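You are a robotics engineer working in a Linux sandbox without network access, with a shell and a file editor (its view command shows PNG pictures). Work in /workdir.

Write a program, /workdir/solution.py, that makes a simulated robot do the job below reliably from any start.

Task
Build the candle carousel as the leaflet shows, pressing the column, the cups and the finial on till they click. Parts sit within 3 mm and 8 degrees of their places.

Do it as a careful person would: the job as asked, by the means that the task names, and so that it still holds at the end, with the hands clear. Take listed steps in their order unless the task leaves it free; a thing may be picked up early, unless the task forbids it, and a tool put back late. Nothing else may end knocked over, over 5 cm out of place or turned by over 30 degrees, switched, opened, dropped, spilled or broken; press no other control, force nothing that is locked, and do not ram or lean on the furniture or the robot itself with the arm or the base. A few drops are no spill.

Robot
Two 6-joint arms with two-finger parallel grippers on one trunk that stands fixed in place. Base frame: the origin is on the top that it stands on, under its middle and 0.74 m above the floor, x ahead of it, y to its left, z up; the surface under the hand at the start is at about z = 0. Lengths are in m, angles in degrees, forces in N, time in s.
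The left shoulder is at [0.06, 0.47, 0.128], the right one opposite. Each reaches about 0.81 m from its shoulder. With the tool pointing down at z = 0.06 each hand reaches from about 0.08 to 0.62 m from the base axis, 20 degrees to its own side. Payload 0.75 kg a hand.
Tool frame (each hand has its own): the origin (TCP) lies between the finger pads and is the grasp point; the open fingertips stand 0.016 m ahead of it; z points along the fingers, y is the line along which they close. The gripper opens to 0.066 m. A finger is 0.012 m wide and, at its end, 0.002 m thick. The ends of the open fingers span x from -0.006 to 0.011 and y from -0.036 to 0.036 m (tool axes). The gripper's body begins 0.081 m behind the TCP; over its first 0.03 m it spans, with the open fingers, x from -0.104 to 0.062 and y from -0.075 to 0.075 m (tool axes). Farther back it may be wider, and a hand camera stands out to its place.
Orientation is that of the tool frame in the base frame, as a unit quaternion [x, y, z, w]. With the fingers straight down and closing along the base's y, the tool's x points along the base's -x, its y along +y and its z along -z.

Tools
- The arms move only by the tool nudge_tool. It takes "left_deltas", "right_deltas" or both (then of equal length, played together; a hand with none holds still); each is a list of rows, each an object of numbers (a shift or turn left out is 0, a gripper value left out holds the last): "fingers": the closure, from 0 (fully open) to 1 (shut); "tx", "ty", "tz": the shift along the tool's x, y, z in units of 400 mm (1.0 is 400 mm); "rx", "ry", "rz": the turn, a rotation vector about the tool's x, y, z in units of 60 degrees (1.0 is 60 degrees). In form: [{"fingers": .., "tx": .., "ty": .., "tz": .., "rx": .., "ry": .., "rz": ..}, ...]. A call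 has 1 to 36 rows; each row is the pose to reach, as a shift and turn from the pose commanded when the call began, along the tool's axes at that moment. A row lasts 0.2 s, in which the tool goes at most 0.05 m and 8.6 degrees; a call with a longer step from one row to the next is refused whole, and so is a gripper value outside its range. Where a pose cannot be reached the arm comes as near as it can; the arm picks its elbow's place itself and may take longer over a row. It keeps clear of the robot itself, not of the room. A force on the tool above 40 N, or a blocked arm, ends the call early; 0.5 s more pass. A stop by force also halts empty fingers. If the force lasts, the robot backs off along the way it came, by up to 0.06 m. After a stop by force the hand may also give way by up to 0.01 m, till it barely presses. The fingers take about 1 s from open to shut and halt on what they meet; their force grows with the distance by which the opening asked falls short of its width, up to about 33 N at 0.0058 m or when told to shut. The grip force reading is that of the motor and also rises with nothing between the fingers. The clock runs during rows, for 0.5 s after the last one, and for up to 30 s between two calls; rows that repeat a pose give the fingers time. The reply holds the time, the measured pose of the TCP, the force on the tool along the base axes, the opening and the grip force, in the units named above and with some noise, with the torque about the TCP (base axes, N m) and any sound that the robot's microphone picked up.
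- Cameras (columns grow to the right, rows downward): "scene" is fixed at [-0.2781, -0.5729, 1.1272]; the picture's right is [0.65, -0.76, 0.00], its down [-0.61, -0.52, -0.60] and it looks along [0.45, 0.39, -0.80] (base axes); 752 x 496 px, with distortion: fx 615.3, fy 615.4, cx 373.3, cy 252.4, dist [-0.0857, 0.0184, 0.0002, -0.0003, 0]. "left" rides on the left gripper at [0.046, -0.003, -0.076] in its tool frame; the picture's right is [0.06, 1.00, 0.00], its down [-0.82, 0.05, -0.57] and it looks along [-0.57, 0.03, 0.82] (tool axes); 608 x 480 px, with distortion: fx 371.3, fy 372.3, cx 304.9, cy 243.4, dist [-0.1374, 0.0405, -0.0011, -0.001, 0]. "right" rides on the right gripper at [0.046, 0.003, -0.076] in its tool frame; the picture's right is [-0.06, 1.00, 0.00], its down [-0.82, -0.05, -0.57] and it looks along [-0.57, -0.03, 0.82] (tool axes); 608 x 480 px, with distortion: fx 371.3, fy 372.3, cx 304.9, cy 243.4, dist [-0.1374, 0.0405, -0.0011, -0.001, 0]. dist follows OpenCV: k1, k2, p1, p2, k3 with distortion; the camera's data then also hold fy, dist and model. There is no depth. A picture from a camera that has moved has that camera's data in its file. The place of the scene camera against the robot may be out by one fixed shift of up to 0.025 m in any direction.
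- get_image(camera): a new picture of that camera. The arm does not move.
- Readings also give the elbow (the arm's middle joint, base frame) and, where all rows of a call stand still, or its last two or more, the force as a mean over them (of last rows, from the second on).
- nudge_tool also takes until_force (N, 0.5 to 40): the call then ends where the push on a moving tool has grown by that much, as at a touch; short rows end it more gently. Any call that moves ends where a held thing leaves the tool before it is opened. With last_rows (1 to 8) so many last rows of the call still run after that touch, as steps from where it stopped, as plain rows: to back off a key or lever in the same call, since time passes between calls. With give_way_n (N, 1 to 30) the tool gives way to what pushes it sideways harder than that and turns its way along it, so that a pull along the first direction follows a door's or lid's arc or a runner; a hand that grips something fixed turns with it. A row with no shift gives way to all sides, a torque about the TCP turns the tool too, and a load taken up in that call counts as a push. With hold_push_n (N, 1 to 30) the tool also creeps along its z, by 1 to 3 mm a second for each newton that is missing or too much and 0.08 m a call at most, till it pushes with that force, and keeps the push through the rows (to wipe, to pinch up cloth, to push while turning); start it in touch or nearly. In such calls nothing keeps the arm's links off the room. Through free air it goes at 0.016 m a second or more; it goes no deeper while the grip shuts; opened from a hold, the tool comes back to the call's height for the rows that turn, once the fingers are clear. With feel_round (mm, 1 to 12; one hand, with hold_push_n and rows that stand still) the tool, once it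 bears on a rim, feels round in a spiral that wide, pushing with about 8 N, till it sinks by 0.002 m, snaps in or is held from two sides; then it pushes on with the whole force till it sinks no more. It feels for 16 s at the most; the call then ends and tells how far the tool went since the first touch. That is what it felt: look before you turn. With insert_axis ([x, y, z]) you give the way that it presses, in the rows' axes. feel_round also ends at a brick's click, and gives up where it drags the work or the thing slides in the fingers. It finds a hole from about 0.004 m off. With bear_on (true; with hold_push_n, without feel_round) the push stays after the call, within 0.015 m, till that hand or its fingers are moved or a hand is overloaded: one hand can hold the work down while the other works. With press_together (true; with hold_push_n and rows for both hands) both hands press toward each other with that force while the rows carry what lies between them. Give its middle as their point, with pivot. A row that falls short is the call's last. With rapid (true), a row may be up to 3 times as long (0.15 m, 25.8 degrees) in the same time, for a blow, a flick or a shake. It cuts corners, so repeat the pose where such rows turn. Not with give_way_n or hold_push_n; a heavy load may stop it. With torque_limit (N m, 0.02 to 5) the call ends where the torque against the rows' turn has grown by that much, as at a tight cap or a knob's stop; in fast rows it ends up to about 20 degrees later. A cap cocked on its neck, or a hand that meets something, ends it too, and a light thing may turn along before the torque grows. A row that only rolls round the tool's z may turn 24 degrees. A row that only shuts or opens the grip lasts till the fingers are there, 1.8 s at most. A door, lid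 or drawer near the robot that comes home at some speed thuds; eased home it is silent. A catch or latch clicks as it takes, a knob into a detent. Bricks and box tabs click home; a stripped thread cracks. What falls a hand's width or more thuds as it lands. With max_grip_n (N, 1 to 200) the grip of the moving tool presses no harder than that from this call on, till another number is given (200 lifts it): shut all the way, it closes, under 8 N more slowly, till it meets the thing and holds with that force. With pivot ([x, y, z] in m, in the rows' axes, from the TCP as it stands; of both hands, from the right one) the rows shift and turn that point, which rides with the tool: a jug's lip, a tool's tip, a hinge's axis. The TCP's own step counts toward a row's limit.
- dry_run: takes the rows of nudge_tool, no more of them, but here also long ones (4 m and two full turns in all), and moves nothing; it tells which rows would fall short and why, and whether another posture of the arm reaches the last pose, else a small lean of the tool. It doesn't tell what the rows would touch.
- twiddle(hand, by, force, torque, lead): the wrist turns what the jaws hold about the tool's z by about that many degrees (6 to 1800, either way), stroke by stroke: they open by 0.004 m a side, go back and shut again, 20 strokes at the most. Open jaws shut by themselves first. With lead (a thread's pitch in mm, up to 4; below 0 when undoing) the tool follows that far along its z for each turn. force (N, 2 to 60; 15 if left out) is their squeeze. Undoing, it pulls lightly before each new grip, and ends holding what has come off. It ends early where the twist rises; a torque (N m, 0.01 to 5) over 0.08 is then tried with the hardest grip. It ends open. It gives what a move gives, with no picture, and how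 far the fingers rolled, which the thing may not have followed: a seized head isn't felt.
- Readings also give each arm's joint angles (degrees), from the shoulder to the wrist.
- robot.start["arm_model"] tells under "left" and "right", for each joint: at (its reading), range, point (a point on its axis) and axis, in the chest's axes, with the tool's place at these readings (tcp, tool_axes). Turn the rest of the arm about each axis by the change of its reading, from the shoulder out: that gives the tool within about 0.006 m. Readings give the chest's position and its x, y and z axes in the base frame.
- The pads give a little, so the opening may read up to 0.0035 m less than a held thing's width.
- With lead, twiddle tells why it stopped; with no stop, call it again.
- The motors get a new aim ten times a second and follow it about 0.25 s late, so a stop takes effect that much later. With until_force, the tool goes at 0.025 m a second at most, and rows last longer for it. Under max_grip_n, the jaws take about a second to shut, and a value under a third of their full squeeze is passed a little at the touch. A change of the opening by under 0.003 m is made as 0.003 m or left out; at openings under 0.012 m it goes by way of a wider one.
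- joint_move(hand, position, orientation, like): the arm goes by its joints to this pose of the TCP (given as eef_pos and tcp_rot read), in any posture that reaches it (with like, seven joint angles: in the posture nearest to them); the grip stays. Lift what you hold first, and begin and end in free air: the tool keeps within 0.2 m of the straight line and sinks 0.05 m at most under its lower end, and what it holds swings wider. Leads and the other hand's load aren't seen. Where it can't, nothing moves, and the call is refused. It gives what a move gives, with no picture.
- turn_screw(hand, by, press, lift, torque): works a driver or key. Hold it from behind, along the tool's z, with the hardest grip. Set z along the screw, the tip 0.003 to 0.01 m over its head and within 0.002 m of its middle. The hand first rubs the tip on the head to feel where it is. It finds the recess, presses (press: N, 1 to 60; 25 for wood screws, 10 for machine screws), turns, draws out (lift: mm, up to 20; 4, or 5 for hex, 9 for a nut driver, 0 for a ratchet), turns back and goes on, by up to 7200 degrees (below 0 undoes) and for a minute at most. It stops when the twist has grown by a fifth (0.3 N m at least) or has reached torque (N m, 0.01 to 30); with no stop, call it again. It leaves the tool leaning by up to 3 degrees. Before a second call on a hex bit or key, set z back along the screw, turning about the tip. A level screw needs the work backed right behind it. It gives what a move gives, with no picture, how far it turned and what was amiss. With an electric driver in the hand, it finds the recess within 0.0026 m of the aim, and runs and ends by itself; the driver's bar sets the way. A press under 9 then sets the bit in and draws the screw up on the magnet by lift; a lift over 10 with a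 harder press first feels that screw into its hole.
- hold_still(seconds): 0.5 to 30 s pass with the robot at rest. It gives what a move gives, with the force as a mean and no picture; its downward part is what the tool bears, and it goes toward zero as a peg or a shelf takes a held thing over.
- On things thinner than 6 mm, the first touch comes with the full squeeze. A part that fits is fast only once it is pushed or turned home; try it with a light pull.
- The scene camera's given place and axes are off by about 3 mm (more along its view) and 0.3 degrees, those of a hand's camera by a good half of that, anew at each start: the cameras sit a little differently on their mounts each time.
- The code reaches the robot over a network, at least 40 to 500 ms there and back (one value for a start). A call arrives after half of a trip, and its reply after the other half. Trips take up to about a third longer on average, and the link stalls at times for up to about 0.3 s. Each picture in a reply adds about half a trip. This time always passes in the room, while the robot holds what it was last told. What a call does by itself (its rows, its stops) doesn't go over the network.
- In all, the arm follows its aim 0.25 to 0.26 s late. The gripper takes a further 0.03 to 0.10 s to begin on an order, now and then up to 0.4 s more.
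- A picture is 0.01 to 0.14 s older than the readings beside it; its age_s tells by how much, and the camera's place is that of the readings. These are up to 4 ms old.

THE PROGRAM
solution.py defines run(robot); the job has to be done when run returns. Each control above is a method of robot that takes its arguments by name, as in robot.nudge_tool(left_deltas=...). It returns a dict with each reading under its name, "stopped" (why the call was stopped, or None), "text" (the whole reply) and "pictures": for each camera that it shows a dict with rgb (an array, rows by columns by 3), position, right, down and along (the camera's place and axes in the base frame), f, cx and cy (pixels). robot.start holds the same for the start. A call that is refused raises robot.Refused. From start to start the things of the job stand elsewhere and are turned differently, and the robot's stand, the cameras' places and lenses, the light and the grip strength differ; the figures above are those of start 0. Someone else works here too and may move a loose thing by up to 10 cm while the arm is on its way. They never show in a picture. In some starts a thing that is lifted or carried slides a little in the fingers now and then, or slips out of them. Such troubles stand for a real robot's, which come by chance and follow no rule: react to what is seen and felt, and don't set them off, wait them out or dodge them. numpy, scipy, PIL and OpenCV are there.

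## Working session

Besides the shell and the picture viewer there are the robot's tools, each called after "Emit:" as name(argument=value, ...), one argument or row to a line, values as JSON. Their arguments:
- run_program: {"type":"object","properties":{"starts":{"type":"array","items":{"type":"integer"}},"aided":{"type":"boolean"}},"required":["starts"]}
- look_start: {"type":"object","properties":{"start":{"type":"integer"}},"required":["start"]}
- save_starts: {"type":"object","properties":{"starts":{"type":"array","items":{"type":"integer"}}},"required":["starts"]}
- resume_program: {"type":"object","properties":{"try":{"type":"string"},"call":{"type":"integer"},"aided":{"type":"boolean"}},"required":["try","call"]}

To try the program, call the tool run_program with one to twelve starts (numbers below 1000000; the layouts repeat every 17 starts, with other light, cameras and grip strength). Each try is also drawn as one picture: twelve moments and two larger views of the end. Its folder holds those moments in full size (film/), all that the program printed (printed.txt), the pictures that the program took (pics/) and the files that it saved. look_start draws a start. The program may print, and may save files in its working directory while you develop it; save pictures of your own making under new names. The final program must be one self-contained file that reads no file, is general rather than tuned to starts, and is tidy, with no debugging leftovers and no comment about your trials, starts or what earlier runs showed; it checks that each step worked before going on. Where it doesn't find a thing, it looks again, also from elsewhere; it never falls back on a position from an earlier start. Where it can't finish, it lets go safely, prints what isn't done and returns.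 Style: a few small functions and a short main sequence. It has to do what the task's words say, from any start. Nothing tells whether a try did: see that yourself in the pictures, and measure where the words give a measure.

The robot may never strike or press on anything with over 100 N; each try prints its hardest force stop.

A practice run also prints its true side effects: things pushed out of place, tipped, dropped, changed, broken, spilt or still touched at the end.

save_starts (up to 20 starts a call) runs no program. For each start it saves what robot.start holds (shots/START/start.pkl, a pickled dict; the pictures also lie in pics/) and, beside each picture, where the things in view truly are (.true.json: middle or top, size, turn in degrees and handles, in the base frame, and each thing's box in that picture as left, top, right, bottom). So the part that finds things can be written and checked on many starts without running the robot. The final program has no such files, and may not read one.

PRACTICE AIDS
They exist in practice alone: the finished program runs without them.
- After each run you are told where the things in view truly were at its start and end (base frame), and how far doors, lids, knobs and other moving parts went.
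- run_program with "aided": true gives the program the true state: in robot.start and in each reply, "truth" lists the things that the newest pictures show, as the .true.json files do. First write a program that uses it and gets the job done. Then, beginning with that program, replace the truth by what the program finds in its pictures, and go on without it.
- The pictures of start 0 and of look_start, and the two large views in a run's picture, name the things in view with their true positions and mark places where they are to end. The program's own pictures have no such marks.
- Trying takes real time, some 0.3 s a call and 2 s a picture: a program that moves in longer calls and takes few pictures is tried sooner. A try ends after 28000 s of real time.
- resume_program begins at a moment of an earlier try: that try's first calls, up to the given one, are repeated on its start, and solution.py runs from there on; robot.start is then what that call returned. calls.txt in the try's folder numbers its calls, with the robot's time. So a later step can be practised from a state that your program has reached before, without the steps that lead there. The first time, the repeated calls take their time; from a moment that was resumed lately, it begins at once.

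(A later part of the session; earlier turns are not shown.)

```bash
cd /workdir; cat src/p5.py
```

```text
# ------------------------------------------------------------ the workshop

STOCK = {COLUMN: 1, CUP: 5, CANDLE: 5, HUB: 1, VANE: 6, FINIAL: 1}
BOARD_EDGES, LEAFLET = (-0.122, 0.2), 0.213     # along x from the star's place on the board
RACK_TOP = 0.0407                               # height of the slots in the vanes' racks
DROOP = 2.6                                     # how far a vane hangs in its hole, and the hub tips under a push


class Part:
    """A part or the seat for one; with a host, it moves along with that."""

    def __init__(self, kind, offset, host=None):
        self.kind, self.offset, self.host = kind, offset, host

    @property
    def pose(self):
        return self.host.pose @ self.offset if self.host else self.offset

    @pose.setter
    def pose(self, pose):
        self.offset = inv(self.host.pose) @ pose if self.host else pose

    def middle(self):
        return apply(self.pose, [self.kind.middle])[0]

    def pieces(self):
        return placed(self.pose, self.kind.pieces + self.kind.bright)

    def skin(self):
        return apply(self.pose, self.kind.skin)

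    def floor(self):
        """The height that the fingers have to keep clear of; by a thin vane they may graze the table."""
        return min(BOARD, self.skin()[:, 2].min()) - 3.2 * MM * (self.kind is VANE)

    def is_racked(self):
        return self.kind in (CANDLE, VANE) and tilt(self.pose) < 20

    def rides_on(self, other):
        return self is other or (self.host is not None and self.host.rides_on(other))


def leaflet_steps(star):
    """The seats on the star base, step by step."""
    column = Part(COLUMN, shift(z=0.022), star)
    cups = [Part(CUP, shift(*top[:2], 0.022), star) for top in PIN_TOPS[1:]]
    hub = Part(HUB, shift(z=0.152), column)
    return [[column], cups, [Part(CANDLE, shift(z=0.0135), cup) for cup in cups], [hub],
            [Part(VANE, hole @ turn("y", DROOP), hub) for hole in HUB_HOLES], [Part(FINIAL, shift(z=0.034), hub)]]


def loose_part(kind, pose):
    """A part at this pose; a round one is turned so that its y axis is level."""
    levelled = shift(*pose[:3, 3]) @ turn("z", heading(pose[:, 2])) @ turn("y", tilt(pose))
    return Part(kind, pose if kind.period else levelled)


def racks_under(parts):
    """The racks that hold the rows of standing candles and vanes."""
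    racks = []
    for one, other in itertools.combinations([part for part in parts if part.is_racked()], 2):
        along = (other.pose - one.pose)[:2, 3]
        if one.kind is other.kind and norm(along) < 0.07:
            corners = box((-24, norm(along) / MM + 24), (-24, 24), (0, 38))
            racks.append(apply(shift(*one.pose[:2, 3]) @ turn("z", heading(along)), corners))
    return racks


def slots_under(parts):
    """The rack slots that hold the standing vanes."""
    return [Part(SLOT, shift(*part.pose[:2, 3], RACK_TOP) @ turn("z", heading(part.pose[:, 0])))
            for part in parts if part.kind is VANE and part.is_racked()]


class Workshop:
    """The two arms and all that is known of the things on the table."""

    def __init__(self, robot):
        self.arms, self.busy = [Arm(robot, "left"), Arm(robot, "right")], None
        self.star = Part(STAR, np.eye(4))
        self.steps = leaflet_steps(self.star)
        self.loose, self.built, self.racks, self.slots = [], [], [], []
        self.kit = np.array([0.26, 0])      # where the star stood at first
        self.trouble_spot, self.stumbles, self.dice = None, 0, np.random.default_rng(0)

    def pieces(self, without=()):
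        parts = [part for part in self.loose + self.built if part not in without]
        return self.racks + [piece for part in parts for piece in part.pieces()]

    def relief(self, without=(), floor=BOARD):
        return Relief(self.pieces(without), floor, self.kit[0] + LEAFLET)

    def lookout(self):
        """A relief that leaves room for things which are not known, or not where they were."""
        towers = [ring(0.05, part.skin()[:, 2].max(), 12) + [*part.middle()[:2], 0] for part in self.built]
        return Relief(towers + self.pieces(), 0.11, self.kit[0] + LEAFLET)

    def use(self, arm):
        """Parks the other arm, so that only one at a time is over the work."""
        if self.busy not in (arm, None):
            travel(self.busy, self.relief(), PARKED)
            arm.aim_known = False       # a stop of one arm shifts the aims of both
        self.busy = arm

    def look(self, point, skip=0, side=None):
        """Takes a picture of a point with an empty hand, by preference the one on that side."""
        arm = min(self.arms, key=lambda arm: (arm.load is not None, arm.sign * (side or point[1])))
        self.use(arm)
        return look_at(arm, self.lookout(), point, 0.3, skip)

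    def missing(self, kind):
        return STOCK[kind] - sum(part.kind is kind for part in self.loose + self.built + [
            arm.load for arm in self.arms if arm.load])

    def free(self, seats):
        return [seat for seat in seats if seat not in self.built]

    def stands(self, kind):
        """The empty rack slots, in which a vane can stand upright to be gripped anew."""
        return [Part(VANE, turn("z", yaw) @ turn("y", DROOP), slot) for yaw in (0, 180) for slot in self.slots
                if kind is VANE and all(norm((slot.pose - part.pose)[:3, 3]) > 0.015 for part in self.loose)]

    def due(self, kind):
        """The loose parts to go on with: those that lie amiss on the star base come first, and so do the vanes
        for the arm with the longer way, which needs room in the fan."""
        parts, (x, y) = [part for part in self.loose if part.kind is kind], self.star.pose[:2, 3]
        amiss = [part for part in parts if norm(part.pose[:2, 3] - [x, y]) < 0.1 and part.pose[2, 3] > 0.028]
        far = [part for part in parts if kind is VANE and (part.pose[1, 3] - y) * y < 0 and part.is_racked()]
        return (amiss or far or parts) if self.stumbles % 3 < 2 else parts


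def search_spots(shop):
    """Points to look at and from which side, those round the place of the last trouble first."""
    spots = [np.array([x, shop.kit[1] + y, 0.03]) for y in (0.07, 0.2, 0.33, -0.07, -0.2, -0.33, -0.44)
             for x in shop.kit[0] + np.array([-0.09, 0.11])]
    if shop.trouble_spot is not None:
        near = np.r_[shop.trouble_spot[:2], 0.03]
        yield from [(near, 0), (near, 3)]
        spots.sort(key=lambda spot: norm(spot - near))
    for skip, spot in itertools.product(range(3), spots):
        yield spot + [0.02 * skip, 0.04 * (skip % 2), 0], skip


def search(shop):
    """Looks over the table, from other sides if need be, till no part is missing."""
    views, found, known = [], {kind: [] for kind in STOCK if shop.missing(kind)}, list(shop.loose)
    for spot, skip in search_spots(shop):
        if len(views) != 1 and not any(shop.missing(kind) for kind in found):
            return
        with contextlib.suppress(Setback):
            views.append(shop.look(spot, skip))
            views[-1].shades = range(1 + skip % 2)
            for piece in sum([part.pieces() for part in known + shop.built[1:]], shop.racks if skip % 2 else []):
                views[-1].hide(piece)
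            shop.loose = list(known)
            for kind in found:
                found[kind] += sightings(views[-1], kind, kind.rests)
                for floor in (0.009, 0.035) if skip or shop.trouble_spot is not None else ():
                    found[kind] += sightings(views[-1], kind, kind.tumbles + kind.teeters, floor)
                for part in [loose_part(kind, pose) for pose in confirmed(views, kind, found[kind])]:
                    if shop.missing(kind) and part.middle()[0] < shop.kit[0] + LEAFLET + 0.02 and all(
                            norm(part.middle() - other.middle()) > 0.02 for other in shop.loose + shop.built[1:]):
                        shop.loose.append(part)
            say("search", spot, skip, [kind.name for kind in found if shop.missing(kind)], [show(p.pose) for p in shop.loose[len(known):]] if known else "")


# ------------------------------------------------------------ choosing moves

@dataclass
class Handling:
    """How a kind of part is taken and fitted."""
    holds: tuple        # millimetres along its axis where the pads take it, and ahead of the tool's origin
    width: float        # its thickness there
    leans: tuple        # angles between the fingers and its axis at which it can be fitted, the best first
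    entry: float        # how far above its seat it first touches
    inside: float       # and below which it has surely found its hole
    pushes: tuple       # newtons that are added to the touch: outside the hole and in it
    clicks: bool = False


LEANS = (0, -15, 15, -30, 30, -45, 45, -60, 60)
HANDLING = {
    COLUMN: Handling(((80, 7), (88, 7), (80, 10), (92, 10), (68, 10), (105, 10)), 0.018,
                     (-60, -52, -68, -45, -76, -85), 0.014, 0.01, (5, 45), True),
    CUP: Handling(((24, 9), (5, 10)), 0.0214, LEANS[:7], 0.008, 0.0062, (10, 45), True),
    CANDLE: Handling(((50, 8), (50, 15)), 0.014, LEANS, 0.0155, 0.01, (2.5, 5)),
    HUB: Handling(((28, 9),), 0.018, LEANS[:7], 0.028, 0.02, (2.5, 7.5)),
    VANE: Handling(((19.5, 11), (19, 15), (21.5, 12), (-9.5, 14.5)), 0.011, LEANS + (-68, 68, -75, 75), 0.016, 0.0105, (2.5, 7.5)),
    FINIAL: Handling(((18.2, 10),), 0.022, LEANS + (-52, 52, -68, 68), 0.008, 0.0045, (2.5, 2.5), True),
}
PAD, CAMERA = np.array([0.0028, 0, 0.011]), np.array([0.046, 0, -0.076])    # in the tool frame
SLACK, STAND_OFF, LIFT = 0.014, 0.055, 0.04
HANDY = 4       # the cost below which a move is made at once,
REGRIP = 20     # that of one more stop on the way,
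UNFIT = 100     # and that of a grip in which a part cannot be fitted


def fingers_fit(kind, tool):
    points = apply(tool, np.concatenate(both_fingers(skin([FINGER], 2 * MM), HANDLING[kind].width + 3 * MM)))
    hulls = [ConvexHull(piece).equations for piece in kind.pieces]
    return all((points @ hull[:, :3].T + hull[:, 3]).max(1).min() > 0 for hull in hulls)


@functools.cache
def grips(kind):
    """Tool poses in a part's frame, by hold and lean, then by turns that look the same, then by the others.

    Their ranks are worse where the camera looks along the part's axis or a vane's blade hides its peg."""
    how, tools, ranks = HANDLING[kind], [], []
    spins = np.arange(0, 360, 90 if kind is VANE else 15).reshape(int(360 / (kind.period or 15)), -1)
    for (number, (height, depth)), lean in itertools.product(enumerate(how.holds), {*how.leans, *range(-165, 181, 15)}):
        tools.append(shift(z=height * MM) @ pointing_down(spins, lean) @ shift(-PAD[0], 0, -depth * MM))
        x, y, z = apply(tools[-1][0], [CAMERA])[:, 0].T
        blind = np.clip(1.5 - np.hypot(x, y) / abs(z) / 0.25, 0, 1)
        rank = 0.15 * number + (0.1 * how.leans.index(lean) if lean in how.leans and height > 0 else UNFIT)
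        rank += 3 * np.maximum(blind, x > 0.01) if kind is VANE else 0.7 * blind
        ranks.append(np.where([fingers_fit(kind, tool) for tool in tools[-1][0]], rank, np.inf))
    usable = np.isfinite(ranks).any(1)
    return np.array(tools)[usable], np.array(ranks)[usable]


def awkwardness(arm, relief, kind, tools, slack=SLACK, margin=TIGHT):
    """What it costs to take or leave a part with each of these tool poses; infinite if it cannot be done."""
    shape, tools, opening = tools.shape[:-2], tools.reshape(-1, 4, 4), HANDLING[kind].width + slack
    joints = arm.solve(tools)
    usable, room = abs(tools[:, 2, 1]) < 0.35, np.full(joints.shape, np.inf)
    for poses in (tools, tools @ shift(z=-0.02), tools @ shift(z=-STAND_OFF), shift(z=LIFT) @ tools):
        angles = arm.solve(poses)
        usable[usable] = relief.admits(arm, angles[usable], opening, margin)
        usable &= abs(angles - joints).max(1) < 40
        room = np.minimum(room, np.minimum(angles - JOINT_RANGE[0], JOINT_RANGE[1] - angles))
    costs = np.maximum(0, 1 - room / [10, 10, 20, 60, 20, 15]) ** 2 @ [1, 1, 2.5, 1, 1, 1] + 6 * abs(tools[:, 2, 1])
    costs += 2 * (room.min(1) < 4)
    for more, cost in [(4 * MM, 0.8), (8 * MM, 0.4)]:
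        costs[usable] += cost * ~relief.admits(arm, arm.solve(shift(z=more) @ tools[usable]), opening, more)
    return np.where(usable, costs, np.inf).reshape(shape)


def grip_costs(shop, part, gone=None):
    """The awkwardness of every grip on a part, for both arms; after setbacks, tight ones and chance come in."""
    relief, tools = shop.relief([part, gone], part.floor()), part.pose @ grips(part.kind)[0]
    costs = np.array([awkwardness(arm, relief, part.kind, tools) for arm in shop.arms])
    if shop.stumbles and part in shop.loose:
        tight = [awkwardness(arm, relief, part.kind, tools, SLACK / 2, 0) for arm in shop.arms]
        costs = np.minimum(costs, np.add(tight, HANDY))
    return costs + 0.6 * max(shop.stumbles - 1, 0) * shop.dice.random(costs.shape)


def placing_costs(shop, arm, place):
    """The awkwardness of leaving the load at a place as it is held, for its turns that look the same; and those."""
    spins = turn("z", np.arange(0, 360, place.kind.period or 5))
    relief, tools = shop.relief(floor=place.floor()), place.pose @ spins @ inv(arm.load.pose)
    return np.minimum(awkwardness(arm, relief, place.kind, tools),
                      awkwardness(arm, relief, place.kind, tools, SLACK / 3, 0) + 1), spins


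def best_move(kind, taking, leaving, fitting=True):
    """The cost, arm number and grip of the handiest way to bring a part from one place to another."""
    tools, ranks = grips(kind)
    ranks = np.where(np.isfinite(ranks) & (not fitting), 0, np.where(ranks < UNFIT, ranks, np.inf))
    costs = taking + (leaving.min(2) + ranks)[:, :, None]
    best = np.unravel_index(costs.argmin(), costs.shape)
    return costs[best], best[0], tools[best[1:]]


def resting_places(shop, part):
    """Free places on the board where a part could be laid down, in random order but the roomy ones first."""
    kind, relief = part.kind, shop.relief([part], 0)
    for margin in [2 * ROOMY] * 1200 + [ROOMY] * (6000 if kind is COLUMN else 600):
        x, y, yaw = shop.dice.uniform([BOARD_EDGES[0], -0.3, 0], [BOARD_EDGES[1], 0.3, 360])
        rest = kind.tumbles[shop.dice.integers(len(kind.tumbles))]
        place = loose_part(kind, shift(*shop.kit + [x, y], BOARD) @ at_rest(kind, rest, yaw))
        span = place.skin()[:, 0] - shop.kit[0]
        if (BOARD_EDGES[0] + margin < span.min() and span.max() < BOARD_EDGES[1] - margin
                and relief.under(place.skin(), margin).max() < 0.005):
            yield place


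def detour(shop, later, part, seat, to_beat):
    """The first move of the best way to a part's seat that leads over places where it is gripped anew.

    later is the workshop as it will be when the part goes on. Gives the place, the arm's number and the grip."""
    kind, taking, leaving = part.kind, grip_costs(shop, part), grip_costs(later, seat)
    places = itertools.chain(shop.stands(kind), resting_places(later, part)) if np.isfinite(taking).any() else ()
    moves, stops, firsts, rests = [], [], [], []
    for place in itertools.islice(places, 120):
        costs, fitting = grip_costs(later, place, part), place.host is not None
        first, *move = best_move(kind, taking, costs if later is shop else grip_costs(shop, place, part), fitting)
        moves.append((place, *move))
        stops.append((costs, fitting))
        firsts.append(first + 3 * norm(place.middle() - part.middle()) + (not fitting))
        rests.append(best_move(kind, costs, leaving)[0])
        if np.sum(np.add(firsts, rests) < REGRIP) > 11:
            break
    if min(np.add(firsts, rests), default=0) > REGRIP and to_beat > REGRIP:
        hops = np.array([[best_move(kind, one, *other)[0] + REGRIP for other in stops] for one, _ in stops])
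        for _ in range(3):
            rests = np.minimum(rests, (hops + rests).min(1))
    totals = np.add(firsts, rests)
    say("detour", min(totals, default=np.inf), to_beat, len(totals))
    return moves[totals.argmin()] if min(totals, default=np.inf) < to_beat else None


def next_move(shop, seats):
    """Picks a loose part, where it goes, the arm's number and the grip; the hardest move comes first.

    Gives None if the parts lie so that no hand can bring one there."""
    kind = seats[0].kind
    parts = shop.due(kind)
    if not parts:
        raise Setback(f"no {kind.name} is to be seen")
    taking, leaving = [grip_costs(shop, part) for part in parts], [grip_costs(shop, seat) for seat in seats]
    moves = [[best_move(kind, one, other) for other in leaving] for one in taking]
    costs = np.minimum([[move[0] for move in row] for row in moves], UNFIT)
    pairs = zip(*linear_sum_assignment(costs))
    for p, s in sorted(pairs, key=lambda pair: (kind is VANE and costs[pair] > HANDY, -costs[pair])):
        if move := costs[p, s] > HANDY and detour(shop, shop, parts[p], seats[s], costs[p, s] + 1):
            return parts[p], *move
        if costs[p, s] < UNFIT:
            return parts[p], seats[s], *moves[p][s][1:]
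    if not shop.stumbles or np.isinf(leaving).all():
        raise Setback(f"no hand can bring a {kind.name} to its seat")


def best_shove(shop, part):
    """The arm and its tool poses before and after a push that brings a part to where it is easier to take."""
    points, slack, options = part.skin(), -HANDLING[part.kind].width, [(UNFIT, None, None, None)]
    middle = (part.middle() + apply(part.pose, [[0, 0, HANDLING[part.kind].holds[0][0] * MM]])[0]) / 2
    low, before, after = points[:, 2].min(), shop.relief(floor=part.floor()), shop.relief([part], part.floor())
    postures = pointing_down(*np.mgrid[0:360:30, -60:61:15].reshape(2, -1)) @ shift(-PAD[0], 0, -0.016)
    for bearing, length in shop.dice.uniform([0, 0.025], [360, 0.1], (50, 2)):
        way = turn("z", bearing)[:3, :3]
        along, across, _ = ((points - middle) @ way).T
        start, goal = middle + way[:, 0] * (along[abs(across) < 0.012].min() - SLACK), shift(*way[:, 0] * length)
        swept = np.concatenate(np.linspace(points, apply(goal, points), 5)[1:])
        meets_board = low < BOARD / 2 and swept[:, 0].max() > shop.kit[0] + BOARD_EDGES[0] and way[0, 0] > -0.2
        if meets_board or np.ptp(along) > np.ptp(across) + 0.04 or after.under(swept, 0).max() > low + 5 * MM:
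            continue
        tools = shift(*start[:2], low + 6 * MM) @ postures
        ends = goal @ shift(*way[:, 0] * SLACK) @ tools
        then = min(grip_costs(shop, Part(part.kind, goal @ part.pose), part).min() + 20 * length, REGRIP)
        for arm in shop.arms:
            costs = awkwardness(arm, before, part.kind, tools, slack) + awkwardness(arm, after, part.kind, ends, slack)
            options.append((costs.min() + then, arm, tools[costs.argmin()], ends[costs.argmin()]))
    return min(options, key=lambda option: option[0])[1:]


def finial_moves(shop):
    """A move that brings the finial to a handier place, if the fan or the leaflet would be in the way later."""
    *steps, vanes, (seat,) = shop.steps
    later, between = copy.copy(shop), [Part(VANE, turn("z", 30) @ vane.offset, vane.host) for vane in vanes]
    later.built = [shop.star] + sum(steps, vanes) + between
    for part in shop.due(FINIAL):
        cost = best_move(FINIAL, grip_costs(later, part), grip_costs(later, seat))[0]
        if move := cost > HANDY and detour(shop, later, part, seat, min(cost + 1, REGRIP)):
            yield part, *move


def fan_turn(shop, seats):
    """By how much the hub has to be turned for a vane to go in handily."""
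    hub, offset, costs = seats[0].host, seats[0].host.offset, {}
    holding = [arm for arm in shop.arms if arm.load and arm.load.kind is VANE]
    taking = [grip_costs(shop, part) for part in shop.due(VANE) if not holding]
    for angle in sorted(range(-180, 180, 15), key=abs):
        hub.offset = offset @ turn("z", angle)
        leaving = np.min([grip_costs(shop, seat) for seat in seats], axis=0) if taking else None
        costs[angle] = min([best_move(VANE, one, leaving)[0] for one in taking] + [UNFIT] + [
            placing_costs(shop, arm, seat)[0].min() for arm in holding for seat in seats])
        if costs[0] < HANDY:
            break
    hub.offset = offset
    risks = {angle: min(max(costs.get(wrap(angle + step), 0) for step in (-15, 15)), 10) for angle in costs}
    return min(costs, key=lambda angle: costs[angle] + abs(angle) / 90 + bool(angle) * 0.3 * risks[angle])
```

```bash
cd /workdir; cat src/p6.py
```

```text
# --------------------------------------------------------- looking closely

NEAR_REACHES = (16, 10, 6, 4, 3, 2, 2)          # how far edges are sought in close views, pixels, round by round
HOST_SPREAD = {STAR: (3, 3, 1, 0.1, 0.1, 2), CUP: (0.7, 0.7, 0.3, 0.5, 0.5, 0),
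               COLUMN: (0.5, 0.5, 0.5, 1, 1, 0), HUB: (1.5, 1.5, 1.5, 2, 2, 10), SLOT: (3, 3, 0.5, 0, 0, 1)}


def open_wide(arm, relief):
    """Opens the fingers as far as there is room, for a better view."""
    for opening in (0.066, 0.054, 0.044):
        if relief.admits(arm, arm.joints(), opening, 3 * TIGHT)[0]:
            return arm.set_opening(opening)


def refit(shop, part, views):
    """Updates a loose part's pose from close by; it counts as missing if the last picture lacks it."""
    screens = shop.pieces([part])
    pose, _, _ = fit_pose(views, part.kind, part.pose, FAMILIAR, NEAR_REACHES, screens)
    _, share, _ = fit_pose(views[-1:], part.kind, pose, FAMILIAR, (3, 2), screens)
    say("refit", part.kind.name, f"{share:.2f}", (pose - part.pose)[:3, 3] / MM, show(pose), draw=(views[-1], part.kind, pose))
    if share < 0.55:
        shop.loose.remove(part)
        raise Setback(f"a {part.kind.name} is not where it was")
    part.pose = loose_part(part.kind, pose).pose


def refit_host(shop, host, views):
    """Updates the pose of a built part together with all that rides on it."""
    fan = shop.steps[3][0]
    group = [part for part in shop.built + shop.slots if part.rides_on(host) and part.rides_on(fan) == (host is fan)]
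    frame, fits = host.pose, []
    for swing in sorted(range(-180, 180, 12), key=abs) if host.kind is HUB else (0,):
        start = frame @ turn("z", swing) @ inv(frame)
        change, share, shown = fit_outlines(views, [(part.kind, start @ part.pose) for part in group], frame,
                                            HOST_SPREAD[host.kind], NEAR_REACHES[1:], shop.pieces(group), 3)
        fits.append((share - abs(swing) / 2000, shown, change @ start @ host.pose))
        if share > 0.62:
            break
    share, shown, pose = max(fits, key=lambda fit: fit[0])
    say("host", host.kind.name, f"{share:.2f} {shown:.2f}", (pose - host.pose)[:3, 3] / MM, show(pose), len(fits), draw=(views[-1], host.kind, pose))
    if share < 0.45 and shown > 0.05:
        raise Setback(f"the {host.kind.name} is not where it was")
    host.pose = pose


def squared(kind, held):
    """The pose in the hand that a part takes when the pads close on it."""
    axis = held[:3, 2]
    swing = np.cross(axis, axis * [1, 0, 1] / norm(axis[::2]))
    centre = apply(held, apply(inv(held), [PAD]) * [0, 0, 1])[0]
    held = shift(*centre * [1, 0, 1]) @ motion(np.r_[0, 0, 0, np.degrees(swing)]) @ shift(*-centre) @ held
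    return held @ turn("z", wrap(heading(held[1, :2]), 90)) if kind is VANE else held


def has_load(arm):
    return arm.read("opening") > HANDLING[arm.load.kind].width - 7 * MM


def check_hold(arm):
    """Measures how the load lies in the hand; gives the picture with the load masked."""
    kind = arm.load.kind
    if not has_load(arm):
        raise Setback(f"the {kind.name} is not in the hand")
    view, fits, held = arm.look(), [], squared(kind, arm.load.pose)
    tool = view.pose @ inv(arm.lens())
    frame = tool @ shift(*PAD) @ turn("y", np.degrees(np.arctan2(held[0, 2], held[2, 2])))
    for slide, swing in itertools.product((0, -5, 5, -10, 10, 16, -16, 22), (0, 12, -12, 25, -25)):
        pose = frame @ shift(z=slide * MM) @ turn("y", swing) @ inv(frame) @ tool @ held
        spread = (1.5, 0.2, 1.5, 0.7, 3, 1 if kind.period else 0)
        change, share, _ = fit_outlines([view], [(kind, pose)], frame, spread, NEAR_REACHES)
        fits.append((share - 0.12 * bool(fits), change @ pose))
        if fits[-1][0] > 0.75:
            break
    share, pose = max(fits, key=lambda fit: fit[0])
    say("hold", kind.name, f"{share:.2f} {len(fits)} open {arm.read('opening')}", (inv(tool) @ pose - held)[:3, 3] / MM, rotation_vector(inv(tool) @ pose @ inv(held)), draw=(view, kind, pose))
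    arm.load.pose = inv(tool) @ pose
    for piece in placed(pose, kind.pieces):
        view.hide(piece)
    return view


def sits_in(seat, pose, leeway):
    off = inv(seat.pose) @ pose
    return norm(off[:3, 3]) < leeway and tilt(off) < 10


def examine(shop, seat, views, leeway):
    """Notes whether a part sits in this seat, lies there amiss or is not there."""
    screens = shop.pieces([seat])
    pose, share, shown = fit_pose(views, seat.kind, seat.pose, FAMILIAR, NEAR_REACHES, screens)
    say("examine", seat.kind.name, f"{share:.2f} {shown:.2f}", (inv(seat.pose) @ pose)[:3, 3] / MM, f"{tilt(inv(seat.pose) @ pose):.1f}", draw=(views[-1], seat.kind, pose))
    there = share > (0.4 if seat in shop.built else 0.62)
    amiss = HANDLING[seat.kind].clicks or not sits_in(seat, pose, leeway)
    if shown > 0.2 and seat in shop.built and (not there or (amiss and share > 0.62)):
        shop.built.remove(seat)
    if shown > 0.2 and there and shop.missing(seat.kind) and seat not in shop.built:
        shop.loose.append(loose_part(seat.kind, pose)) if amiss else shop.built.append(seat)


# ------------------------------------------------------- taking and fitting

CAPTURE = 1.6 * MM      # how far a peg may be off its hole
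OVERSHOOT = 7 * MM      # how far the hand may pass its goal before the part is taken to have slid in it
DRIFT = 2 * MM          # how far the hand may stray after the touch before the part is taken to tip over in it
HARDEST_PUSH = 33       # newtons
FORK, FORK_OPENING = np.array([0.0028, 0, 0.006]), 0.013    # where the finial's tip lies between pressing fingers


def nearest_grip(part, tool, grip):
    """The tool pose for a grip, turned about a round part's axis to lie nearest to the given one."""
    tools = part.pose @ turn("z", np.arange(0, 360, part.kind.period or 1)) @ grip
    return tools[norm(rotation_vector(inv(tool) @ tools), axis=1).argmin()]


def close_in(arm, tool):
    arm.settle(tool @ shift(z=-0.017), within=1.5 * MM)
    arm.glide(tool @ shift(z=-0.003), 0.25)
    arm.settle(tool, within=0.8 * MM)
    if norm((arm.tool() - tool)[:3, 3]) > 4 * MM:
        raise Setback(f"the {arm.side} hand does not get to its place")


def open_round(arm, relief, kind, joints):
    """Opens the fingers enough for a part, less generously where room is short."""
    opening = HANDLING[kind].width + SLACK
    arm.set_opening(opening if relief.admits(arm, joints, opening, 0)[0] else opening - SLACK / 2)


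def foot_share(view, kind, pose):
    """How much of the outline of a part's lower end shows in a picture."""
    points, normals = outline(view, placed(pose, kind.pieces))
    foot = apply(inv(pose), points)[:, 2] < kind.corners[:, 2].min() + 0.012
    gaps, strengths = find_edges(view, view.likeness(kind), points[foot], normals[foot], 0, 3)
    return np.mean((abs(gaps) < 1.5) & (strengths > 2.5))


def take(shop, arm, part, grip):
    """Picks a loose part up; if it sticks in its rack and lifts that too, both are set down again."""
    tool, relief = part.pose @ grip, shop.relief([part], part.floor())
    travel(arm, shop.relief(), arm.solve(tool @ shift(z=-STAND_OFF)))
    open_wide(arm, relief)
    views = [arm.look()]
    refit(shop, part, views)
    open_round(arm, relief, part.kind, arm.solve(tool))
    arm.glide(nearest_grip(part, tool, grip) @ shift(z=-0.022))
    refit(shop, part, views + [arm.look()])
    tool = nearest_grip(part, tool, grip)
    close_in(arm, tool)
    say("grasp err", (inv(tool) @ arm.tool())[:3, 3] / MM, arm.read("wrist_force"), arm.joints())
    shop.loose.remove(part)
    arm.load, arm.clicked = Part(part.kind, squared(part.kind, inv(arm.tool()) @ part.pose)), False
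    arm.set_opening(0)
    arm.glide(shift(z=LIFT) @ tool, 0.25)
    if part.is_racked() and foot_share(check_hold(arm), part.kind, arm.tool() @ arm.load.pose) < 0.15:
        arm.glide(tool, 0.15)
        let_go(arm, relief)
        raise Setback(f"a {part.kind.name} sticks in its rack")


def withdraw(arm):
    """Draws the hand back along its fingers, as far as the arm lets it."""
    tools = np.array([arm.tool() @ shift(z=-share * STAND_OFF) for share in np.linspace(1, 0.3, 8)])
    arm.glide(tools[in_range(arm.solve(tools), 2).argmax()], 0.3)


def let_go(arm, relief):
    kind, arm.load = arm.load.kind, None
    open_round(arm, relief, kind, arm.joints())
    withdraw(arm)


def best_place(shop, arm, places):
    """The first of these places that the arm can bring its load to, with the handiest turn about its axis."""
    for place in places:
        costs, spins = placing_costs(shop, arm, place)
        if np.isfinite(costs.min()):
            return place, spins[costs.argmin()]
    raise Setback(f"the {arm.load.kind.name} cannot be set down as it is held")


def spy_on_host(shop, arm, seat, tool, view):
    """Moves to where the camera sees the seat and its host past the fingers and the load."""
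    steps = shop.dice.uniform([-70, -90, -90, 0, -35, 0], [20, 90, 20, 0, 15, 0], (600, 6)) * shop.dice.random((600, 1))
    tools = np.array([tool @ motion(step * [MM, MM, MM, 1, 1, 1]) for step in steps])
    rim = apply(seat.pose, np.r_[ring(0.016, 0, 12), ring(0.004, HANDLING[seat.kind].entry, 12)])
    host, relief, joints, merit = seat.host.skin()[::5], shop.relief(), arm.solve(tools), -norm(steps, axis=1) / 400
    for index, camera in enumerate(tools @ arm.lens()):
        view.pose = camera
        merit[index] += 0.7 * view.shows(view.project(rim)).mean() + view.shows(view.project(host)).mean()
    merit[~in_range(joints, -6)] -= 0.5
    merit[~relief.admits(arm, joints, arm.read("opening"), ROOMY, arm.load.skin())] = -np.inf
    if np.isinf(merit.max()):
        raise Setback(f"the seat of the {seat.kind.name} cannot be looked at")
    travel(arm, relief, joints[merit.argmax()])


def sink(arm, how, tip, goal):
    """Lowers a point of the tool to the goal, steering while it is free and pressing where it is held up.

    Gives how far above the goal it ends, and where it first touched."""
    def gap():
        return apply(arm.tool(), [tip])[0] - goal

    plunge, height = arm.plunger(tip), gap()[2]
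    depth, aside, force, touch, waits = 0, np.zeros(2), 0, None, 4
    while not arm.clicked and arm.read("wrist_force")[2] < HARDEST_PUSH and gap()[2] > -OVERSHOOT:
        held_up = depth - (height - gap()[2]) > 4.5 * MM
        if touch is None and (held_up or gap()[2] < how.entry - MM):
            touch = gap()[:2]
        drift = np.zeros(2) if touch is None else gap()[:2] - touch
        if touch is None:
            aside -= 0.7 * gap()[:2]
        elif how.clicks and norm(drift) > DRIFT:
            aside -= 0.5 * drift
        if held_up:
            force += 2.5
        elif touch is None and waits and gap()[2] < how.entry + 5 * MM and norm(gap()[:2]) > 0.7 * MM:
            waits -= 1
        else:
            depth += 2.5 * MM
        under_way = gap()[2] < how.inside and (how.clicks or gap()[2] > 1.5 * MM)
        if force > how.pushes[bool(under_way)] or norm(drift) > 2.5 * DRIFT:
            break
        plunge(depth, aside, force)
        say(f"  down {depth / MM:.1f} {force:.0f}", gap() / MM, arm.read("wrist_force"))
    end = gap()
    say("end", end / MM, arm.read("wrist_force")[2], arm.clicked)
    arm.relax()
    return end[2], end[:2] if touch is None else touch


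def entry_pose(seat):
    """The pose in which a part is pushed into its seat; the hub tips toward a vane that bears on it."""
    if seat.kind is not VANE:
        return seat.pose
    return shift(*seat.pose[:3, 3]) @ turn("z", heading(seat.pose[:, 0])) @ turn("y", DROOP)


def insert(shop, arm, seat, spin):
    """Tries spot after spot round the seat, the likeliest first, till the load goes in."""
    def caught(spot):
        return np.exp(-(norm(spots - spot, axis=1) / CAPTURE) ** 4)

    how, foot = HANDLING[seat.kind], np.array([0, 0, seat.kind.corners[:, 2].min()])
    spots = np.mgrid[-4:4.1:0.5, -4:4.1:0.5].reshape(2, -1).T * MM
    sight = (seat.pose @ spin)[:2, :3] @ (foot - apply(inv(arm.load.pose), [CAMERA])[0]) / 0.11
    odds = np.exp(-norm(spots - 0.5 * np.outer(spots @ sight, sight) / max(sight @ sight, 1), axis=1) / (1.3 * MM))
    for _ in range(7):
        arm.glide(shift(z=how.entry + 12 * MM) @ entry_pose(seat) @ spin @ inv(arm.load.pose), 0.25)
        view = check_hold(arm)
        if seat.host.kind is HUB:
            refit_host(shop, seat.host, [view])
        spot = max(spots, key=lambda spot: caught(spot) @ odds)
        pose, tip = entry_pose(seat) @ spin, apply(arm.load.pose, [foot])[0]
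        goal = apply(seat.pose, [foot + [0, 0, how.entry]])[0] + [*spot, -how.entry]
        hover = shift(*goal + [0, 0, how.entry + 10 * MM] - apply(pose, [foot])[0]) @ pose
        if not shop.relief().admits(arm, arm.reach(hover @ inv(arm.load.pose)), arm.read("opening"), 0)[0]:
            raise Setback(f"the {seat.kind.name} has turned too far in the hand")
        arm.settle(hover @ inv(arm.load.pose), tip, MM)
        say("hover", spot / MM, (apply(arm.tool(), [tip])[0] - goal) / MM, arm.joints())
        height, touch = sink(arm, how, tip, goal)
        entered = -OVERSHOOT < height < how.inside
        say("touch", seat.kind.name, arm.clicked or entered and (not how.clicks or seat.kind is FINIAL), touch / MM)
        if arm.clicked if seat.kind in (COLUMN, CUP) else entered:
            return
        if not entered:
            odds *= 1 - 0.93 * caught(spot + touch)
    raise Setback(f"the {seat.kind.name} does not go into its seat")


def fit(shop, arm, seat, spin, view):
    """Carries the load to a seat, puts it in, lets go and looks whether it sits there."""
    spy_on_host(shop, arm, seat, shift(z=LIFT) @ seat.pose @ spin @ inv(arm.load.pose), view)
    views = [check_hold(arm)]
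    if seat.host.kind in (CUP, COLUMN):
        refit_host(shop, shop.star, views)
    refit_host(shop, seat.host, views)
    travel(arm, shop.relief(), arm.reach(shift(z=LIFT) @ seat.pose @ spin @ inv(arm.load.pose)))
    insert(shop, arm, seat, spin)
    if seat not in sum(shop.steps, []) or (seat.kind is FINIAL and not arm.clicked):
        shop.loose.append(Part(seat.kind, seat.pose))
        return let_go(arm, shop.relief(shop.loose[-1:]))
    shop.built.append(seat)
    let_go(arm, shop.relief([seat]))
    open_wide(arm, shop.relief())
    views = [arm.look()]
    if seat.kind in (HUB, VANE):
        refit_host(shop, seat if seat.kind is HUB else seat.host, views)
    if not arm.clicked:
        examine(shop, seat, views, 5 * MM)
    if seat not in shop.built:
        raise Setback(f"the {seat.kind.name} did not stay in its seat")


def lay_down(shop, arm, place, spin):
    """Sets the load down on the board and notes how it lies."""
    tool = place.pose @ spin @ inv(arm.load.pose)
    travel(arm, shop.relief(), arm.reach(shift(z=LIFT) @ tool))
    arm.glide(shift(z=12 * MM) @ tool, 0.25)
    check_hold(arm)
    sink(arm, Handling((), 0, (), 0, 0, (0, 0)), arm.load.middle(), place.middle())
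    let_go(arm, shop.relief(floor=0))
    shop.loose.append(place)
    open_wide(arm, shop.relief())
    refit(shop, place, [arm.look()])


def deliver(shop, arm, places):
    """Brings the load to the first of these places that it can go to, or else to any free place."""
    view = check_hold(arm)
    places = itertools.chain(places, shop.stands(arm.load.kind), resting_places(shop, arm.load))
    place, spin = best_place(shop, arm, places)
    say("to", show(place.pose), bool(place.host))
    fit(shop, arm, place, spin, view) if place.host else lay_down(shop, arm, place, spin)


def move(shop, part, place, number, grip):
    arm = shop.arms[number]
    say("MOVE", part.kind.name, arm.side, "from", show(part.pose), "to", show(place.pose), bool(place.host), "lean", round(np.degrees(np.arctan2(-grip[2, 0], -grip[2, 2]))))
    shop.use(arm)
    take(shop, arm, part, grip)
    deliver(shop, arm, [place])


def shove(shop, part):
    """Pushes a part along the table with shut fingers; whether that can be done or not, it is then sought anew."""
    arm, start, end = best_shove(shop, part)
    if not arm:
        return shop.loose.remove(part)
    say("SHOVE", part.kind.name, arm.side, show(part.pose), "tool", show(start), (end - start)[:3, 3] / MM)
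    shop.use(arm)
    arm.set_opening(0)
    travel(arm, shop.relief(), arm.solve(start @ shift(z=-STAND_OFF)))
    arm.glide(start @ shift(z=-0.022))
    close_in(arm, start)
    shop.loose.remove(part)
    arm.glide(end, 0.15)
    withdraw(arm)


def press_finial(shop, finial, seat):
    """Presses the finial, which stands on its pin, till it clicks: the fingers bear on its cone like a fork."""
    leans = np.array([[0], [73], [-73], [66], [-66], [59], [-59]])
    forks = shift(z=0.034) @ pointing_down(np.arange(0, 360, 15), leans) @ shift(*-FORK)
    costs = np.array([awkwardness(arm, shop.relief([finial]), FINIAL, seat.pose @ forks) for arm in shop.arms])
    costs += np.minimum(abs(leans), 73 - abs(leans)) / 14 + shop.stumbles * shop.dice.random(costs.shape)
    if np.isinf(costs.min()):
        raise Setback("no hand can press the finial")
    number, *best = np.unravel_index(costs.argmin(), costs.shape)
    arm, fork = shop.arms[number], seat.pose @ forks[tuple(best)]
    say("PRESS", arm.side, leans[best[0]], costs.min(), show(fork))
    shop.use(arm)
    travel(arm, shop.relief(), arm.solve(fork @ shift(z=-STAND_OFF)))
    open_wide(arm, shop.relief())
    refit(shop, finial, [arm.look()])
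    if not sits_in(seat, finial.pose, 8 * MM):
        raise Setback("the finial does not stand on its pin")
    fork, arm.clicked = shift(*(finial.pose - seat.pose)[:2, 3]) @ fork, False
    arm.glide(shift(z=0.022) @ fork, 0.25)
    arm.settle(shift(z=0.02) @ fork, FORK, MM)
    arm.set_opening(FORK_OPENING)
    with contextlib.suppress(Setback):
        sink(arm, Handling((), 0, (), 0.006, 0, (45, 45)), FORK, apply(fork, [FORK])[0])
    if arm.clicked:
        shop.loose.remove(finial)
        shop.built.append(seat)
    arm.set_opening(HANDLING[FINIAL].width + SLACK)
    withdraw(arm)
    if not arm.clicked:
        raise Setback("the finial does not click")


def turn_fan(shop, hub, angle):
    """Turns the hub, by sixty degrees at the most, with a vane that lies loosely between the fingers."""
    axis, options, play = shift(*hub.pose[:3, 3]), [], np.sign(angle) * 9
    arc = axis @ turn("z", np.linspace(0, np.clip(angle, -60, 60) + play, 8)) @ inv(axis)
    astride = grips(VANE)[0][:, 0, ::2][grips(VANE)[1][:, ::2] < UNFIT]
    vanes = [part for part in shop.built if part.host is hub]
    for vane, arm in itertools.product(vanes, [arm for arm in shop.arms if not arm.load]):
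        tools = arc[:, None] @ vane.pose @ astride
        joints, relief = arm.solve(tools), shop.relief(vanes)
        costs = awkwardness(arm, shop.relief([vane]), VANE, tools[0]) + awkwardness(arm, relief, VANE, tools[-1])
        costs[~(in_range(joints).all(0) & (abs(np.diff(joints, axis=0)).max((0, 2)) < 25))] = np.inf
        options.append((costs.min(), arm, vane, astride[costs.argmin()]))
    cost, arm, vane, grip = min(options, key=lambda option: option[0], default=[np.inf] * 4)
    if np.isinf(cost):
        raise Setback("no hand can turn the hub")
    say("TURN", angle, cost, arm.side, show(vane.pose))
    shop.use(arm)
    travel(arm, shop.relief(), arm.solve(vane.pose @ grip @ shift(z=-STAND_OFF)))
    open_wide(arm, shop.relief())
    refit_host(shop, hub, [arm.look()])
    arm.set_opening(0.022)
    arm.glide(vane.pose @ grip @ shift(z=-0.022))
    close_in(arm, vane.pose @ grip)
    arc = arc[:2 + np.cumprod(in_range(arm.solve(arc[2:] @ vane.pose @ grip @ shift(z=-STAND_OFF)))).sum()]
    arm.follow(arm.reach(arc[1:] @ vane.pose @ grip), 0.25, rest=1)
    hub.pose = arc[-1] @ hub.pose @ turn("z", -play)
    withdraw(arm)
    open_wide(arm, shop.relief())
    refit_host(shop, hub, [arm.look()])
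```

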